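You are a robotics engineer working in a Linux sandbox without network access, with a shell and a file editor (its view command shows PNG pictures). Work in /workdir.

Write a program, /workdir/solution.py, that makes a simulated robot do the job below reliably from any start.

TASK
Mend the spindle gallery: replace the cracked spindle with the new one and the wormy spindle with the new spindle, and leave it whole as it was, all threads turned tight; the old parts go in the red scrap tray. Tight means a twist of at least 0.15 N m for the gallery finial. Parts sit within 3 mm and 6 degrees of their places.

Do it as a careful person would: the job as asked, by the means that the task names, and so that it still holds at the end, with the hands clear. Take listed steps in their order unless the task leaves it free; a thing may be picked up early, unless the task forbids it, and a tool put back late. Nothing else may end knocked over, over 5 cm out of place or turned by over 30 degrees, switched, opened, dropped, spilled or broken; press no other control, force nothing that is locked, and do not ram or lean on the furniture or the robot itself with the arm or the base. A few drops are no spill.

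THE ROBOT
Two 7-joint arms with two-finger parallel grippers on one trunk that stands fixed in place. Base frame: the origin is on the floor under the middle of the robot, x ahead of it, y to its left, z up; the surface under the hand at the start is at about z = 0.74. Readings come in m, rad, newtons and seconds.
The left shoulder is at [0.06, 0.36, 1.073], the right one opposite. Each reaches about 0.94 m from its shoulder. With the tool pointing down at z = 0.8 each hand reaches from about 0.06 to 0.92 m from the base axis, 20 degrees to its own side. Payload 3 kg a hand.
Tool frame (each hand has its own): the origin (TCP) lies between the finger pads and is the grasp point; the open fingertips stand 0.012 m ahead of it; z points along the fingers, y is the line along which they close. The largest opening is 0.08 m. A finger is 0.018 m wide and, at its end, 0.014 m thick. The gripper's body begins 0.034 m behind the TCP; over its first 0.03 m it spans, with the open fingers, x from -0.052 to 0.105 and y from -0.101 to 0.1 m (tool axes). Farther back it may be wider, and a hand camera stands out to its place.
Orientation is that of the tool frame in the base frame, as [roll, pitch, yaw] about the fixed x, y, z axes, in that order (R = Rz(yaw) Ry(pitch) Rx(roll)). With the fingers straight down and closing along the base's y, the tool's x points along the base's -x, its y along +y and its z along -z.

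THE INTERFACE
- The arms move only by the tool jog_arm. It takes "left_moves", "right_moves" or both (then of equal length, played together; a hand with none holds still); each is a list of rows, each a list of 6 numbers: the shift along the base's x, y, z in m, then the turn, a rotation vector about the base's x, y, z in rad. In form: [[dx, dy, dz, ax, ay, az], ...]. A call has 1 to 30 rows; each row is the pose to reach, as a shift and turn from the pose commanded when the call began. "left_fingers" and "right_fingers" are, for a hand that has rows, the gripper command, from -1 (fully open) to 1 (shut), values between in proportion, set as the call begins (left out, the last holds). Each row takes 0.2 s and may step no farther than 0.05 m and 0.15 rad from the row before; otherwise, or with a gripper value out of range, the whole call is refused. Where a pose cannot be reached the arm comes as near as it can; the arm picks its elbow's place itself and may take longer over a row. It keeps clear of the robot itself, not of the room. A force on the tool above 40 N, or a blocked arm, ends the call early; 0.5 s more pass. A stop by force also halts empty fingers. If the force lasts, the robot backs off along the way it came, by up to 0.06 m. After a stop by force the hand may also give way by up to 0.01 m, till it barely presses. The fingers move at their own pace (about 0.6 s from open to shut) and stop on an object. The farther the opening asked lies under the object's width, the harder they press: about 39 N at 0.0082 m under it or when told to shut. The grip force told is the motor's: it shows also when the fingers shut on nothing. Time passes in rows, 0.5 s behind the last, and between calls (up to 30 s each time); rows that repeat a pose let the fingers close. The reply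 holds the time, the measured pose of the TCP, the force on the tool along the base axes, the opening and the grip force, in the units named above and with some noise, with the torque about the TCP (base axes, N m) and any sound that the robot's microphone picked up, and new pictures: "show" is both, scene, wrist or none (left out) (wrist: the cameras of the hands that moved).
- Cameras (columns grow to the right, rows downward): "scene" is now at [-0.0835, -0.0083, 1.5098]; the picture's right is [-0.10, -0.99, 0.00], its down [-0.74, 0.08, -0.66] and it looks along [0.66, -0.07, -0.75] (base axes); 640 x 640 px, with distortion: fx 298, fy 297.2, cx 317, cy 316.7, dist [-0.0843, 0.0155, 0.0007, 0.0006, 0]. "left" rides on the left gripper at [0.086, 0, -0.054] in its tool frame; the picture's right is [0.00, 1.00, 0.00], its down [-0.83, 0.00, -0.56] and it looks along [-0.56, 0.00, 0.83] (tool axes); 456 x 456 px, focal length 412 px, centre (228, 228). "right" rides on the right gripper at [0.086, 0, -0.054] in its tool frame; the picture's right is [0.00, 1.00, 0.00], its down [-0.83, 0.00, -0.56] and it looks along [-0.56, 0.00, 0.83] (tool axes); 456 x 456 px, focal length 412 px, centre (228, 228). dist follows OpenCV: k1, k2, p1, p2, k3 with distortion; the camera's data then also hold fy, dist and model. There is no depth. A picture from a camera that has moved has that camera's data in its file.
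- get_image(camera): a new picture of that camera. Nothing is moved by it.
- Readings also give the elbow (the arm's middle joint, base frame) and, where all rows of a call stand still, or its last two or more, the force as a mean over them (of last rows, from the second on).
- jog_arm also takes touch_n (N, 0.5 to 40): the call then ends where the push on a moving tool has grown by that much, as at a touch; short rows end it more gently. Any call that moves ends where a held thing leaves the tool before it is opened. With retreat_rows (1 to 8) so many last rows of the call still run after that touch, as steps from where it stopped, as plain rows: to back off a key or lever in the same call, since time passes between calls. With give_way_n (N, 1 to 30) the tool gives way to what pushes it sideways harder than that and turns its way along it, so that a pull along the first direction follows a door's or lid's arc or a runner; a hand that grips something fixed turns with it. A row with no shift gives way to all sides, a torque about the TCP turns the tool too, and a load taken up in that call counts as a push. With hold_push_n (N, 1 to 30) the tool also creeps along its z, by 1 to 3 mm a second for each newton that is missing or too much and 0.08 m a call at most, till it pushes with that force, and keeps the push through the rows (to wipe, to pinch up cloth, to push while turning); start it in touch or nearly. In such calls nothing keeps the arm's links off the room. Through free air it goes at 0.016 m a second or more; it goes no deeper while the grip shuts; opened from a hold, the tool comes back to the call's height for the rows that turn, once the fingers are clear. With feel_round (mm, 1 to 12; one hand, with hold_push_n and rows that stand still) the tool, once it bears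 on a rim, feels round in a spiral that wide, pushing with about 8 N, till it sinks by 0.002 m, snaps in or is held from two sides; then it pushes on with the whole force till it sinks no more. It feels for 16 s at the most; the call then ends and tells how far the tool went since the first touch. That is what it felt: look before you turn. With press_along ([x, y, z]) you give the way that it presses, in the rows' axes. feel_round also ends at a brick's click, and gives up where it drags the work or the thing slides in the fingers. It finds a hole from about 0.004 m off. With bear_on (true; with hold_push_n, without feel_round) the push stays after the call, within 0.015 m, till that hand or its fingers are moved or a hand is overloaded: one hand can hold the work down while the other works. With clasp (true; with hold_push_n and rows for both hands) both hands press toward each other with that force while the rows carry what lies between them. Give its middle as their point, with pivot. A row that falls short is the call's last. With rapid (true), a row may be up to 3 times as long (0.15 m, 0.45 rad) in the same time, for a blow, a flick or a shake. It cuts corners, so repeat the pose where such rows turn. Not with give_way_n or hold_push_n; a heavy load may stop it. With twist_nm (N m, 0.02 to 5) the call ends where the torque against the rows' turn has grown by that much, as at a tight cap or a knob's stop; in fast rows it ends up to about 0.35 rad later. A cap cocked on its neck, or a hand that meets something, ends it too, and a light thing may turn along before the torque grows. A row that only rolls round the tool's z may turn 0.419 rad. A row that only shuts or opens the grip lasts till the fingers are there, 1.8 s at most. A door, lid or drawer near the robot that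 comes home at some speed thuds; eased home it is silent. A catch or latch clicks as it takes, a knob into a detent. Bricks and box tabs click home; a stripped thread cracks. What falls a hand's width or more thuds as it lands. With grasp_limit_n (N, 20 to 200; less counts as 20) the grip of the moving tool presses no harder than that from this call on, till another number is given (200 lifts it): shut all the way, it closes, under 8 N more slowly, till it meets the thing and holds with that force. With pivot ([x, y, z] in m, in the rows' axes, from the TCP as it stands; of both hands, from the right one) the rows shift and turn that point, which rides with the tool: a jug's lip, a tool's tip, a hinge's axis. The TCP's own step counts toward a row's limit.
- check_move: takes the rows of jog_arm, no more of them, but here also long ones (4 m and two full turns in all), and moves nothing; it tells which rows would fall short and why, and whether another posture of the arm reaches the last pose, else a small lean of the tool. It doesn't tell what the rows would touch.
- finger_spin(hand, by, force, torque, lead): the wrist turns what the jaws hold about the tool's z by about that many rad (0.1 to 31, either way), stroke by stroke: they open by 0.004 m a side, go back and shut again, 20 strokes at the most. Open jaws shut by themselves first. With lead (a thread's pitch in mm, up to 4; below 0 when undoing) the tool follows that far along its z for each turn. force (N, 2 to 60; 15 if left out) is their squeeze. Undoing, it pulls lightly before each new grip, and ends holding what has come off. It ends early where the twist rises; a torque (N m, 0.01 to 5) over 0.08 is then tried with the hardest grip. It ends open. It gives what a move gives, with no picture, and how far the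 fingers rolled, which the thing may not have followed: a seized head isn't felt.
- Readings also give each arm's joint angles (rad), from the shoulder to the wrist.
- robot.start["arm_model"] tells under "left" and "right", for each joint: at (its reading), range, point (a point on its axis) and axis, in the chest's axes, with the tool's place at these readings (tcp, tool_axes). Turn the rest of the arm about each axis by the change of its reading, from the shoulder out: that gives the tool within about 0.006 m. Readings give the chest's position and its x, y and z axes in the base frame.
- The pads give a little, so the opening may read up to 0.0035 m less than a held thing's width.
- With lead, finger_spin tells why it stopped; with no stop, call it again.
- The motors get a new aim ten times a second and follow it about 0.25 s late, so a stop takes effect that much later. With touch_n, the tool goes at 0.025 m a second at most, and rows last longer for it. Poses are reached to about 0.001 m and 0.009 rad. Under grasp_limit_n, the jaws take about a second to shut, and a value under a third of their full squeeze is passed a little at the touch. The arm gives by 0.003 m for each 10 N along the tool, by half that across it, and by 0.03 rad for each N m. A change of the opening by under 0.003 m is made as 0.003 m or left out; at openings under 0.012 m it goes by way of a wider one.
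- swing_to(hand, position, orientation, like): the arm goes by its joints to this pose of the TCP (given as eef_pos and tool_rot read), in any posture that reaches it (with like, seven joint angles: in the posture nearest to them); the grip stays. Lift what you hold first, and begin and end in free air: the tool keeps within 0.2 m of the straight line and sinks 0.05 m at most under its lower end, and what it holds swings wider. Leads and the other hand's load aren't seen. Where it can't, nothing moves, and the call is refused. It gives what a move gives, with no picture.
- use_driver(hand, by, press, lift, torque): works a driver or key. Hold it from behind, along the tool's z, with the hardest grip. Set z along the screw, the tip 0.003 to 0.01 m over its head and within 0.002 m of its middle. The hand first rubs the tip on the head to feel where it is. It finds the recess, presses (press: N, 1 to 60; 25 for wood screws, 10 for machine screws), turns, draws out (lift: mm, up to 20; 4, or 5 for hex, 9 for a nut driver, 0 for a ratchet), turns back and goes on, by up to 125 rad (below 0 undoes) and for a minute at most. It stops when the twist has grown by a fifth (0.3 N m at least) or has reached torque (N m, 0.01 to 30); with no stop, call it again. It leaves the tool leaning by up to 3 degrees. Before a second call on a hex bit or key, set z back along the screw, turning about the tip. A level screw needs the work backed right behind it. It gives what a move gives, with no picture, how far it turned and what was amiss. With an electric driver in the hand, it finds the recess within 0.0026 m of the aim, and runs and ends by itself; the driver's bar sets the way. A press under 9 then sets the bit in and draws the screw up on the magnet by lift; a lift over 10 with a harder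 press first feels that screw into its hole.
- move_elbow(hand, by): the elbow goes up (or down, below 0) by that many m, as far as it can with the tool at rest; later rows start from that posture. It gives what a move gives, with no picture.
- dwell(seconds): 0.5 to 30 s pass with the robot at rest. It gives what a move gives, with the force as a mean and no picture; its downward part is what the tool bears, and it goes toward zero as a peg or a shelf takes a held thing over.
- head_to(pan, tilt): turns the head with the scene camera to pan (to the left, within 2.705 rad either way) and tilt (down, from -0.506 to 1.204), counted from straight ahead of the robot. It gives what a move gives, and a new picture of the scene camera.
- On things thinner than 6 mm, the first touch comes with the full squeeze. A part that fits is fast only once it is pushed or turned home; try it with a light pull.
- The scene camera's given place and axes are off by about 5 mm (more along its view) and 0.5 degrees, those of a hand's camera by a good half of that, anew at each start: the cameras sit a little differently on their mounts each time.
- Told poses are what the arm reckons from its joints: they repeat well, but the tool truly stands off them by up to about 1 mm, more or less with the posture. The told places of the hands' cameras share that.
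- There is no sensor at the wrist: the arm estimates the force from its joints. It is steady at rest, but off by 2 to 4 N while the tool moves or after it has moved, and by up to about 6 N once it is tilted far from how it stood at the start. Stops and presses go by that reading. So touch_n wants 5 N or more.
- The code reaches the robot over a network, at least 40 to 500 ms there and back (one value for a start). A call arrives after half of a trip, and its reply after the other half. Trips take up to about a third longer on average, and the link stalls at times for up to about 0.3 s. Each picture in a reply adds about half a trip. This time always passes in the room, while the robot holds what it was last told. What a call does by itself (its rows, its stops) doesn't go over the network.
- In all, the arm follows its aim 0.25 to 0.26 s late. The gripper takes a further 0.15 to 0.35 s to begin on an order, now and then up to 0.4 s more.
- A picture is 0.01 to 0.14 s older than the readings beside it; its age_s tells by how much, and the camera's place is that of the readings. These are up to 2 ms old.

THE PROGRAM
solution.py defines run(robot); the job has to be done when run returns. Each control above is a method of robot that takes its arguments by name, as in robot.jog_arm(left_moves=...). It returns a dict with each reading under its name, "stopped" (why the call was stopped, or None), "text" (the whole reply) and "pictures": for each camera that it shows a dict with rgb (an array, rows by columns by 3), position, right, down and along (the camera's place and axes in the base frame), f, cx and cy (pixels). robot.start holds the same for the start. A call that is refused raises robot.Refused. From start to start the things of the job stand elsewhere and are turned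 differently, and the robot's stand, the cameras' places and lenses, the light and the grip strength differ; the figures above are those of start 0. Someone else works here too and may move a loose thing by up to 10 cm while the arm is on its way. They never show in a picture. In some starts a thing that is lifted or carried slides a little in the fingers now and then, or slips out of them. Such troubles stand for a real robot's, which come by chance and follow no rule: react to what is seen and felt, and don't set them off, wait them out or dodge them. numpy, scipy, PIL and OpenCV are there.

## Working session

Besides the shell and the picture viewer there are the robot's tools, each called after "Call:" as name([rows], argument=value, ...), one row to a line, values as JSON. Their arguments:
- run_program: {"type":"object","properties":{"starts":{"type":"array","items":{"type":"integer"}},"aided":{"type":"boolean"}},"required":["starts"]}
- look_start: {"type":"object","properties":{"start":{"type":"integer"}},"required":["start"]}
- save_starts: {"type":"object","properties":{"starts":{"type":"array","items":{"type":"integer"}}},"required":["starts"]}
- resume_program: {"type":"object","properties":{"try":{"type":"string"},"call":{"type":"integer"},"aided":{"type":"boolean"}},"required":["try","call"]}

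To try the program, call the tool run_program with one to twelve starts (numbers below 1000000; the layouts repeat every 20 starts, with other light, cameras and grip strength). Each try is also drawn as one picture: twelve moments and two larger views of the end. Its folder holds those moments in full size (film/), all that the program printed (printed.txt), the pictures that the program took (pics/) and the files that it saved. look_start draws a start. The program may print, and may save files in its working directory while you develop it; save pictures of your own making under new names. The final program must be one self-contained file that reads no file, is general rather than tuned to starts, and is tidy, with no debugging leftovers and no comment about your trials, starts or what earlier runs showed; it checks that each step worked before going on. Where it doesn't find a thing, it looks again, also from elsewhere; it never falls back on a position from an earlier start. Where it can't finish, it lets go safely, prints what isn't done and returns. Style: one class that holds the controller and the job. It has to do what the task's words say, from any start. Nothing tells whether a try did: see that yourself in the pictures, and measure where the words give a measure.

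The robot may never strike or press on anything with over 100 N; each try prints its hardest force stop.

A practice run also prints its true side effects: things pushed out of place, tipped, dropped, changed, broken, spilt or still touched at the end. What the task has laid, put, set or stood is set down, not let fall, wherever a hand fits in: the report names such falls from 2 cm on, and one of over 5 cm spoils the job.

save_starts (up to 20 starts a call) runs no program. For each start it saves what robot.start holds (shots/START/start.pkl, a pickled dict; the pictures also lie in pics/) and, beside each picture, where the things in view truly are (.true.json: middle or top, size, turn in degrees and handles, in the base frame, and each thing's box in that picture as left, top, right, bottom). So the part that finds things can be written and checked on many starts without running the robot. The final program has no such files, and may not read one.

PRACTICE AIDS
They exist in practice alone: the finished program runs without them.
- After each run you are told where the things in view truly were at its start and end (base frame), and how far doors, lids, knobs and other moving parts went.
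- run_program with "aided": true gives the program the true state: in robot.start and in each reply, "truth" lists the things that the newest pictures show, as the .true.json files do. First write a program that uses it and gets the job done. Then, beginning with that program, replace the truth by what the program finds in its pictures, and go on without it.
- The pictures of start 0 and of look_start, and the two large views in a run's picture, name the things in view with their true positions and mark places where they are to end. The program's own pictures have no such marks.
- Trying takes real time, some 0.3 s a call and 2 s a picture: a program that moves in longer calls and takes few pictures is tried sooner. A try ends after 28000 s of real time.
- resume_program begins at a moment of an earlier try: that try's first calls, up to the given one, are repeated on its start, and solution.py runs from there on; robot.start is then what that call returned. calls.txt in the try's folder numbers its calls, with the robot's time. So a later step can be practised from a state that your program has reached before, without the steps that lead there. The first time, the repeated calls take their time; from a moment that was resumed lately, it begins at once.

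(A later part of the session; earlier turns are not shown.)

```bash
cd /workdir && cat src/a_vision.py
```

```text
"""Mends the spindle gallery: swaps its cracked and its wormy spindle for the new ones.

One hand unscrews the finial and holds the top rail aside while the other changes the spindles.
Things are found by their colour and outline, and measured by fitting their shapes to the edges
in the pictures. Shapes are given in mm; everything else is in m and rad.
"""
import itertools
from types import SimpleNamespace as NS

import cv2
import numpy as np
from scipy.ndimage import gaussian_filter1d
from scipy.spatial.transform import Rotation

MM = 0.001
X, Y, UP = np.eye(3)


# ---------------------------------------------------------------- poses

def turn(vector):
    return Rotation.from_rotvec(vector).as_matrix()


def pose(p=(0, 0, 0), R=None):
    T = np.eye(4)
    T[:3, 3] = p
    if R is not None:
        T[:3, :3] = R
    return T


def nudge(T, d):
    """T shifted by d[:3] and turned by d[3:], both in its own axes."""
    return T @ pose(d[:3], turn(d[3:]))


def place(T, points):
    return np.asarray(points, float) @ T[:3, :3].T + T[:3, 3]


def inverse(T):
    return pose(-T[:3, :3].T @ T[:3, 3], T[:3, :3].T)


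def raised(T, height):
    return pose(UP * height) @ T


def apart(A, B):
    return float(np.linalg.norm(A[:3, 3] - B[:3, 3]))


def heading(T):
    return float(np.arctan2(T[1, 0], T[0, 0]))


def tilt(T):
    return float(np.arccos(np.clip(T[2, 2], -1, 1)))


def unit(v):
    return v / np.maximum(np.linalg.norm(v, axis=-1, keepdims=True), 1e-12)


def lattice(span, step, axes=(X, Y)):
    """Shifts on a square grid that reaches span along each of the axes, both ways."""
    line = np.arange(-round(span / step), round(span / step) + 1) * step
    return np.array(list(itertools.product(line, repeat=len(axes)))) @ np.array(axes)


def turned(T, angles, axis=UP):
    """Copies of pose T, turned on the spot by each of the angles."""
    return [pose(T[:3, 3], turn(axis * angle) @ T[:3, :3]) for angle in angles]


# ---------------------------------------------------------------- shapes

def box(size, z, at=(0, 0)):
    low = np.array([at[0] - size[0] / 2, at[1] - size[1] / 2, z[0]]) * MM
    high = np.array([at[0] + size[0] / 2, at[1] + size[1] / 2, z[1]]) * MM
    return NS(kind='box', low=low, high=high)


def lathe(profile, at=(0, 0), lift=0):
    """A turned solid; the profile lists (height, radius) from the bottom up."""
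    z, r = np.array(profile, float).T * MM
    z, at = z + lift * MM, np.array(at) * MM
    return NS(kind='lathe', z=z, r=r, at=at, low=np.r_[at - r.max(), z[0]], high=np.r_[at + r.max(), z[-1]])


def bore(radius, z, at=(0, 0)):
    return NS(kind='bore', r=radius * MM, z=z * MM, at=np.array(at) * MM)


def thing(tint, shapes, trim=(), screens=()):
    """shapes have the tint; trim has edges to go by but another colour; screens only hide edges."""
    return NS(tint=tint, shapes=[*shapes, *trim], tinted=len(shapes),
              solids=[s for s in (*shapes, *trim, *screens) if s.kind != 'bore'])


def hidden(solids, points, eye, skin=0.15 * MM):
    """Which points have one of the solids between them and the eye."""
    way = eye - points
    way[np.abs(way) < 1e-9] = 1e-9
    out = np.zeros(len(points), bool)
    for s in solids:
        a, b = (s.low + skin - points) / way, (s.high - skin - points) / way
        enter = np.maximum(np.minimum(a, b).max(1), 0)
        leave = np.minimum(np.maximum(a, b).min(1), 1)
        hit = np.flatnonzero((enter < leave) & ~out)
        if s.kind == 'lathe' and len(hit):
            t = np.linspace(enter[hit], leave[hit], 40, axis=1)
            q = points[hit, None] + t[..., None] * way[hit, None]
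            radius = np.linalg.norm(q[..., :2] - s.at, axis=2)
            hit = hit[(radius < np.interp(q[..., 2], s.z, s.r) - skin).any(1)]
        out[hit] = True
    return out


def ring(at, radius, z, gap):
    angle = np.linspace(0, 2 * np.pi, int(np.clip(2 * np.pi * radius / gap, 12, 64)), endpoint=False)
    out = np.c_[np.cos(angle), np.sin(angle), 0 * angle]
    return np.r_[at, z] + radius * out, np.cross(UP, out), out


def outline(s, eye, gap):
    """Yields (points, tangents, outward directions, is-silhouette) for the edges of a shape."""
    if s.kind == 'bore':
        points, tangents, out = ring(s.at, s.r, s.z, gap / 2)
        if eye[2] > s.z:
            yield points, tangents, -out, np.ones(len(points), bool)
    elif s.kind == 'box':
        axes = np.eye(3)
        for k, i, j in ((0, 1, 2), (1, 2, 0), (2, 0, 1)):
            count = max(2, int((s.high[k] - s.low[k]) / gap / 2))
            along = np.linspace(s.low[k], s.high[k], count + 2)[1:-1]
            for (si, ci), (sj, cj) in itertools.product(((-1, s.low[i]), (1, s.high[i])),
                                                        ((-1, s.low[j]), (1, s.high[j]))):
                faces = int(si * (eye[i] - ci) > 0) + int(sj * (eye[j] - cj) > 0)
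                if faces:
                    yield (np.outer(along, axes[k]) + ci * axes[i] + cj * axes[j], np.tile(axes[k], (count, 1)),
                           np.tile(si * axes[i] + sj * axes[j], (count, 1)), np.full(count, faces == 1))
    else:
        z, r = np.r_[s.z[0], s.z, s.z[-1]], np.r_[0, s.r, 0]
        slope = unit(np.c_[np.diff(r), np.diff(z)])
        e = eye[:2] - s.at
        far, bearing = np.linalg.norm(e) + 1e-9, np.arctan2(e[1], e[0])
        for i, (dr, dz) in enumerate(slope):
            if i:
                points, tangents, out = ring(s.at, r[i], z[i], gap)
                normals = [b * out - a * UP for a, b in slope[i - 1:i + 1]]
                faces = sum(((n * (eye - points)).sum(1) > 0).astype(int) for n in normals)
                bend = slope[i - 1, 0] * dz - slope[i - 1, 1] * dr
                keep = ((faces == 1) & (bend > 0)) | ((faces == 2) & (bend > 0.6))
                yield points[keep], tangents[keep], (normals[0] + normals[1])[keep], faces[keep] == 1
            cosine = (r[i] + (eye[2] - z[i]) * dr / dz) / far if dz > 0.1 else 1.0
            count = round((z[i + 1] - z[i]) / gap)
            if abs(cosine) < 1 and count:
                share = (np.arange(count) + 0.5) / count
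                for angle in (bearing + np.arccos(cosine), bearing - np.arccos(cosine)):
                    out = np.array([np.cos(angle), np.sin(angle), 0])
                    step = (r[i + 1] - r[i]) * out + (z[i + 1] - z[i]) * UP
                    yield (np.r_[s.at, z[i]] + r[i] * out + np.outer(share, step), np.tile(unit(step), (count, 1)),
                           np.tile(dz * out - dr * UP, (count, 1)), np.ones(count, bool))


# ---------------------------------------------------------------- the things of the job

SPINDLE_PROFILE = [(-11.2, 2.75), (-9.3, 4.5), (0, 4.5), (0, 9.45), (7.8, 9.45), (10.4, 6.1), (15.2, 8.1),
                   (19.8, 6.1), (32.1, 10.45), (41.6, 10.5), (65.8, 5.85), (71.2, 8.15), (76, 6), (79.3, 9.5),
                   (87.6, 9.5), (87.6, 4.05), (96.2, 4.05), (98.5, 2.1)]
FINIAL_PROFILE = [(0, 13.1), (10.3, 13.1), (13.2, 7.5), (17.5, 9.3), (25, 7.1), (30, 0.2)]
POST_PROFILE = [(44, 11), (48.6, 7.85), (62.2, 12.2), (84, 7.85), (90.6, 11)]

# Places in the gallery's own axes: x across it, away from the robot, y along it, z up from its underside.
SLOTS = (-102, -52, 52, 102)
POSTS = (-152, 0, 152)
TABLE_Z, SLOT_Z, RAIL_Z, FINIAL_Z = -12, 22, 117, 124
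STAND_HOLES, STAND_Z = (-30, 30), 24

BOARD = [box((90, 389), (TABLE_Z, 0))] + [box((14, 33), (0, 16.5), (x, y)) for x in (-30, 30) for y in (-168, 168)]
FRAME = [box((44, 340), (0, SLOT_Z))] + [
    part for y in POSTS
    for part in (box((25.2, 25.2), (22, 44), (0, y)), lathe(POST_PROFILE, (0, y)), box((25, 25), (90.6, 109.8), (0, y)))]
STUD = lathe([(109.8, 2.9), (129, 2.9), (130, 2)])
PINS = [lathe([(109.8, 4), (120, 4), (122.5, 2.2)], (0, y)) for y in POSTS if y]


def rail_shapes(z):
    return [box((34, 340), (z - 7, z + 7))], [bore(5, z + 7, (0, y)) for y in SLOTS + POSTS if y]


def gallery(slots=SLOTS, rail=True, finial=True):
    """The gallery with spindles in these slots, and with or without its rail and finial."""
    spindles = [lathe(SPINDLE_PROFILE, (0, y), SLOT_Z) for y in slots]
    holes = [bore(4.9, SLOT_Z, (0, y)) for y in SLOTS if y not in slots]
    if not rail:
        return thing('teal', FRAME, [STUD, *PINS, *holes, *spindles], BOARD)
    bar, rail_holes = rail_shapes(RAIL_Z)
    top = lathe(FINIAL_PROFILE, lift=FINIAL_Z) if finial else STUD
    return thing('teal', FRAME + bar, [top, *rail_holes], BOARD + spindles)


def stand(holes=STAND_HOLES):
    """The stand with spindles in these holes."""
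    return thing('wood', [box((50, 120), (0, STAND_Z))] + [lathe(SPINDLE_PROFILE, (0, y), STAND_Z) for y in holes],
                 [bore(4.9, STAND_Z, (0, y)) for y in STAND_HOLES if y not in holes])


SPINDLE = thing('wood', [lathe(SPINDLE_PROFILE)])
FINIAL = thing('gold', [lathe(FINIAL_PROFILE)])
RAIL = thing('teal', *rail_shapes(0))
TRAY = thing('red', [box((135, 190), (0, 35))])
TRAY_FLOOR = 4
TRAY_WALLS = [box((135, 190), (0, TRAY_FLOOR))] + [
    wall for k in (-1, 1) for wall in (box((3, 190), (0, 35), (66 * k, 0)), box((135, 3), (0, 35), (0, 93.5 * k)))]


# ---------------------------------------------------------------- pictures

def ramp(value, low, high):
    return np.clip((value - low) / (high - low), 0, 1)


def make_view(picture, mount=np.zeros(6), covers=()):
    """A picture with its camera's pose and its colour maps; covers are (solids, pose) that block the sight."""
    told = pose(picture['position'], Rotation.from_matrix(
        np.c_[picture['right'], picture['down'], picture['along']]).as_matrix())
    rgb = cv2.GaussianBlur(np.asarray(picture['rgb'], np.float32), (0, 0), 0.6)
    level = np.log(cv2.GaussianBlur(rgb, (0, 0), 0.7) + 8)
    hue = level[..., :2] - level[..., 1:]
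    hue -= np.median(np.vstack([hue[np.abs(hue).max(2) < 0.15], np.zeros((1, 2), np.float32)]), 0)
    reddish, yellowish = hue[..., 0], hue[..., 1]
    red, gold = ramp(reddish - yellowish, 0.2, 0.5), ramp(yellowish, 0.4, 0.6) * ramp(reddish, -0.2, 0.0)
    tints = dict(teal=ramp(-reddish, 0.1, 0.4), red=red, gold=gold,
                 wood=ramp(yellowish, 0.07, 0.18) * ramp(reddish, -0.15, 0.0) * (1 - red) * (1 - gold),
                 plain=1 - ramp(np.abs(hue).max(2), 0.1, 0.2))
    return NS(rgb=rgb, tints=tints, told=told, eye=nudge(told, mount), covers=list(covers),
              focal=np.array([picture['f'], picture.get('fy', picture['f'])]),
              centre=np.array([picture['cx'], picture['cy']]), dist=picture.get('dist'))


def tinted(view, tint):
    """The view with one of its colour maps in place of the picture, which leaves few edges to mistake."""
    return NS(**{**vars(view), 'rgb': np.dstack([view.tints[tint] * 200] * 3).astype(np.float32)})


def project(view, points, eye=None):
    q = place(inverse(view.eye if eye is None else eye), points)
    depth = np.maximum(q[..., 2], 1e-4)
    x, y = np.clip(q[..., 0] / depth, -2, 2), np.clip(q[..., 1] / depth, -2, 2)
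    if view.dist is not None:
        k1, k2, p1, p2, k3 = view.dist
        r2 = x * x + y * y
        gain = 1 + r2 * (k1 + r2 * (k2 + r2 * k3))
        x, y = (x * gain + 2 * p1 * x * y + p2 * (r2 + 2 * x * x), y * gain + 2 * p2 * x * y + p1 * (r2 + 2 * y * y))
    return np.stack([x, y], -1) * view.focal + view.centre


def in_frame(view, pixels, margin=0):
    rows, columns = view.rgb.shape[:2]
    u, v = pixels[..., 0], pixels[..., 1]
    return (u >= margin) & (v >= margin) & (u <= columns - 1 - margin) & (v <= rows - 1 - margin)


def sample(image, pixels):
    flat = np.asarray(pixels, np.float32).reshape(-1, 2)
    padded = np.zeros((len(flat) // 1000 + 1, 1000, 2), np.float32)
    padded.reshape(-1, 2)[:len(flat)] = flat
    values = cv2.remap(image, padded, None, cv2.INTER_LINEAR, borderMode=cv2.BORDER_REPLICATE)
    return values.reshape(-1, *image.shape[2:])[:len(flat)].reshape(*pixels.shape[:-1], *image.shape[2:])


def behind(view, points, things, skin=0.15 * MM):
    """Which points lie behind one of the things, which are (solids, pose)."""
    out = np.zeros(len(points), bool)
    for solids, T in things:
        out |= hidden(solids, place(inverse(T), points), place(inverse(T), view.eye[:3, 3]), skin)
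    return out


def in_sight(view, points):
    return in_frame(view, project(view, points), 3) & ~behind(view, points, view.covers)


def covered(view, things):
    """The view, with these things blocking the sight as well."""
    return NS(**{**vars(view), 'covers': view.covers + list(things)})


def pixel_size(view, T):
    return max(apart(view.eye, T), 0.1) / view.focal[0]


def trace(view, what, T, spacing=3.0):
    """The visible edge points of a thing at pose T, with their pixels and outward normals there."""
    eye = place(inverse(T), view.eye[:3, 3])
    parts = [(*edge, np.full(len(edge[0]), i < what.tinted)) for i, s in enumerate(what.shapes)
             for edge in outline(s, eye, spacing * pixel_size(view, T))]
    points, tangents, outward, silhouette, coloured = (np.concatenate(c) for c in zip(*parts))
    keep = np.flatnonzero(in_sight(view, place(T, points)))
    keep = keep[~hidden(what.solids, points[keep], eye)]
    points = points[keep]
    pixels = project(view, place(T, points))
    along = unit(project(view, place(T, points + 1e-4 * tangents[keep])) - pixels)
    normals = np.c_[along[:, 1], -along[:, 0]]
    out = project(view, place(T, points + 1e-4 * outward[keep])) - pixels
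    normals *= np.where((normals * out).sum(1) < 0, -1, 1)[:, None]
    return NS(points=points, pixels=pixels, normals=normals, silhouette=silhouette[keep], tinted=coloured[keep])


def contrast(view, what, T, shifts, inset):
    """For each shift of pose T: how far the thing's tint lies just inside its outline and not just outside."""
    marks = trace(view, what, T, 5.0)
    rim = np.flatnonzero(marks.silhouette & marks.tinted)
    if len(rim) < 8:
        return np.zeros(len(shifts))
    rim = rim[np.linspace(0, len(rim) - 1, min(len(rim), 70)).astype(int)]
    pixels = project(view, place(T, marks.points[rim]) + shifts[:, None])
    out = max(1.5, inset / pixel_size(view, T)) * marks.normals[rim]
    tint = view.tints[what.tint]
    return ((sample(tint, pixels - out) - sample(tint, pixels + out)) * in_frame(view, pixels)).mean(1)


def search(views, what, poses, shifts, inset, count=1):
    """The best few of all poses with all shifts, by contrast, no two at the same place and turned alike."""
    scores = np.array([sum(contrast(view, what, T, shifts, inset) for view in views) for T in poses])
    found = []
    for _ in range(count):
        i, j = np.unravel_index(scores.argmax(), scores.shape)
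        found.append(pose(shifts[j]) @ poses[i])
        alike = [np.trace(T[:3, :3].T @ poses[i][:3, :3]) > 2.5 for T in poses]
        scores[np.ix_(alike, np.linalg.norm(shifts - shifts[j], axis=1) < 4 * inset)] = -np.inf
    return found


def find_edges(view, marks, reach):
    """For each mark, how far along its normal the clearest edge within reach lies, and how sure that is."""
    steps = np.arange(-reach - 2, reach + 2.01, 0.5)
    along = marks.normals[:, ::-1] * [-1, 1]
    lines = marks.pixels[:, None] + steps[None, :, None] * marks.normals[:, None]
    colours = sum(sample(view.rgb, lines + k * along[:, None]) for k in (-1, 0, 1)) / 3
    slope = np.linalg.norm(gaussian_filter1d(colours, 1.4, axis=1, order=1, mode='nearest'), axis=2) * 2
    clarity = slope / (np.linalg.norm(colours, axis=2).mean(1, keepdims=True) + 40)
    peak = (slope >= np.roll(slope, 1, 1)) & (slope > np.roll(slope, -1, 1)) & (np.abs(steps) <= reach)
    merit = peak * clarity / (clarity + 0.04) * np.exp(-0.5 * (steps / reach) ** 2)
    best = np.clip(merit.argmax(1), 1, len(steps) - 2)
    rows = np.arange(len(best))
    a, b, c = (slope[rows, best + k] for k in (-1, 0, 1))
    offset = steps[best] + 0.5 * np.clip((a - c) / np.minimum(2 * (a - 2 * b + c), -1e-6), -0.5, 0.5)
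    return offset, peak[rows, best] * ramp(clarity[rows, best], 0.008, 0.038)


def fit(views, what, T, spread, reach=6, axes=None, mount=None):
    """Refines pose T so that the thing's edges lie on those in the pictures, up to reach pixels away.

    spread is how far the pose may be off, along and about its own axes or those of the pose axes. With
    a mount, the camera's offset from its told place is refined too. support is the share of the outline
    that was found.
    """
    axes = T if axes is None else axes
    rest = inverse(axes) @ T
    spread, x = np.maximum(spread, 1e-6), np.zeros(6)
    if mount is not None:
        spread, x = np.r_[spread, [3 * MM] * 3, [0.006] * 3], np.r_[x, mount]
    for reach in np.geomspace(reach, 2, 4 + int(reach / 2)).round():
        found = []
        for view in views:
            if mount is not None:
                view.eye = nudge(view.told, x[6:])
            marks = trace(view, what, nudge(axes, x[:6]) @ rest)
            if marks.silhouette.sum() >= 6:
                offset, sure = find_edges(view, marks, reach)
                found.append((view, marks, marks.pixels + offset[:, None] * marks.normals, sure))
        if not found:
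            return NS(T=T, support=0.0, contrast=0.0, mount=mount)

        def misses(x):
            at = nudge(axes, x[:6]) @ rest
            return np.concatenate([
                ((project(v, place(at, m.points), None if mount is None else nudge(v.told, x[6:])) - seen)
                 * m.normals).sum(1) for v, m, seen, _ in found])

        sure, miss = np.concatenate([f[3] for f in found]), misses(x)
        J = np.stack([(misses(x + 1e-5 * e) - miss) / 1e-5 for e in np.eye(len(x))], 1) * spread
        step = np.zeros(len(x))
        for scale in np.geomspace(reach / 2, max(0.6, reach / 6), 6):
            weight = sure / (1 + ((miss + J @ step) / scale) ** 2) ** 2 / 4
            step = -np.linalg.solve(J.T @ (J * weight[:, None]) + np.eye(len(x)), J.T @ (weight * miss) + x / spread)
        x = x + step * spread
    good = (np.abs(miss + J @ step) < 1.0) & (sure > 0.3)
    T = nudge(axes, x[:6]) @ rest
    return NS(T=T, support=float(good[np.concatenate([f[1].silhouette for f in found])].mean()), mount=x[6:],
              contrast=float(np.mean([contrast(f[0], what, T, np.zeros((1, 3)), 1.5 * MM) for f in found])))


def gaps(points, obstacles):
    """How far each point is from the nearest of the obstacles, which are (solids, pose)."""
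    gap = np.full(len(points), np.inf)
    for solids, T in obstacles:
        local = place(inverse(T), points)
        for s in solids:
            gap = np.minimum(gap, np.linalg.norm(local - np.clip(local, s.low, s.high), axis=1))
    return gap


def locate(view, what, guess, span, angles=(0,), spread=(5 * MM, 5 * MM, 0, 0, 0, 0.05), avoid=()):
    """The best fit of a thing that stands level within span of the guess, turned by one of the angles."""
    step = np.clip(span / 30, 3 * MM, 8 * MM)
    shifts = lattice(span, step)
    shifts = shifts[gaps(guess[:3, 3] + shifts, avoid) > 0.02]
    pitch = abs(angles[1] - angles[0]) if len(angles) > 1 else 0.0
    fits = []
    for T in search([view], what, turned(guess, angles), shifts, 4 * MM, count=3):
        finer = turned(T, np.unique(np.linspace(-0.6, 0.6, 7) * pitch))
        T, = search([view], what, finer, lattice(1.5 * step, step / 4), 2 * MM)
        fits.append(fit([view], what, T, spread, reach=np.clip(3 * MM / pixel_size(view, T), 2, 6)))
    return max(fits, key=lambda f: f.support * f.contrast)


def strays(views, tint, points, alike):
    """The points that show the tint in two views and lack it in none. Known things alike in tint do not count."""
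    def shows(view, points):
        pixels = project(view, points)
        return in_frame(view, pixels) & (sample(view.tints[tint], pixels) > 0.5)

    points = points[sum(shows(view, points) for view in views) >= 2]
    for view in views:
        lacking = np.flatnonzero(~shows(view, points))
        points = np.delete(points, lacking[in_sight(view, points[lacking])], 0)
    votes = sum(shows(view, points) & in_sight(view, points)
                & ~behind(view, points + 0.3 * unit(points - view.eye[:3, 3]), alike, -2 * MM) for view in views)
    return points[votes >= 2]


def rods(points, length, radius):
    """Yields the middle and direction of straight runs among the points, the fullest first."""
    dice = np.random.default_rng(0)
    while len(points) >= 8:
        a, b = points[dice.integers(len(points), size=(2, 300))]
        off = points - (a + b)[:, None] / 2
        along = (off * unit(b - a)[:, None]).sum(2)
        near = (np.abs(along) < length / 2) & ((off ** 2).sum(2) - along ** 2 < radius ** 2)
        best = near[near.sum(1).argmax()]
        if best.sum() < 8:
            return
        run, points = points[best], points[~best]
        yield run.mean(0), np.linalg.svd(run - run.mean(0), full_matrices=False)[2][0]


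def lying(way):
    """The rotation that points z that way and keeps y level, with x pointing downward."""
    return turn(UP * np.arctan2(way[1], way[0])) @ turn(Y * np.arccos(np.clip(way[2], -1, 1)))


def find_fallen(views, what, points):
    """Fits of a thing that lies any way among these points, the best first."""
    body = what.solids[0]
    size, middle = body.high - body.low, (body.high + body.low) / 2
    maps, spread, fits = [tinted(view, what.tint) for view in views], np.repeat([5 * MM, 0.15], 3), []
    for centre, way in itertools.islice(rods(points, size.max(), 0.6 * np.median(size)), 4):
        along = lattice(size.max() / 2, size.max() / 40, [way])
        shifts = (along[:, None] + lattice(0.3 * np.median(size), 3 * MM, lying(way).T[:2])).reshape(-1, 3)
        if what is RAIL:
            turns = [[lying(way) @ turn(UP * roll) @ np.array([Y, UP, X]).T] for roll in np.arange(6) * np.pi / 6]
        elif what is SPINDLE:
            turns = [[lying(way)], [lying(-way)]]
        else:
            turns = [[turn(UP * yaw) @ turn(Y * tip) for yaw in np.arange(12 if tip else 1) * np.pi / 6]
                     for tip in (0.0, 0.8, 1.5, 2.0)]
            shifts = lattice(6 * MM, 2 * MM, np.eye(3))
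        for choice in turns:
            T, = search(views, what, [pose(centre - R @ middle, R) for R in choice], shifts, 2.5 * MM)
            T = fit(maps, what, T, spread, 8, T @ pose(middle)).T
            fits.append(fit(views, what, T, spread / 2, 4, T @ pose(middle)))
    return sorted(fits, key=lambda f: -f.support * f.contrast)


def blemishes(view, T):
    """Of the side of a spindle that faces the camera: the share that is dark, and the longest dark mark."""
    eye = place(inverse(T), view.eye[:3, 3])
    z, angle = np.meshgrid(np.arange(22, 64, 0.5) * MM, np.arctan2(eye[1], eye[0]) + np.linspace(-0.9, 0.9, 33),
                           indexing='ij')
    radius = np.interp(z, SPINDLE.shapes[0].z, SPINDLE.shapes[0].r)
    points = np.stack([radius * np.cos(angle), radius * np.sin(angle), z], -1)
    skin = sample(view.rgb, project(view, place(T, points))).sum(2)
    dark = skin < 0.62 * cv2.morphologyEx(skin, cv2.MORPH_CLOSE, np.ones((15, 15), np.uint8))
    stats = cv2.connectedComponentsWithStats(dark.astype(np.uint8))[2]
    return NS(share=float(dark.mean()), length=stats[1:, cv2.CC_STAT_HEIGHT].max(initial=0) * 0.5 * MM)
```

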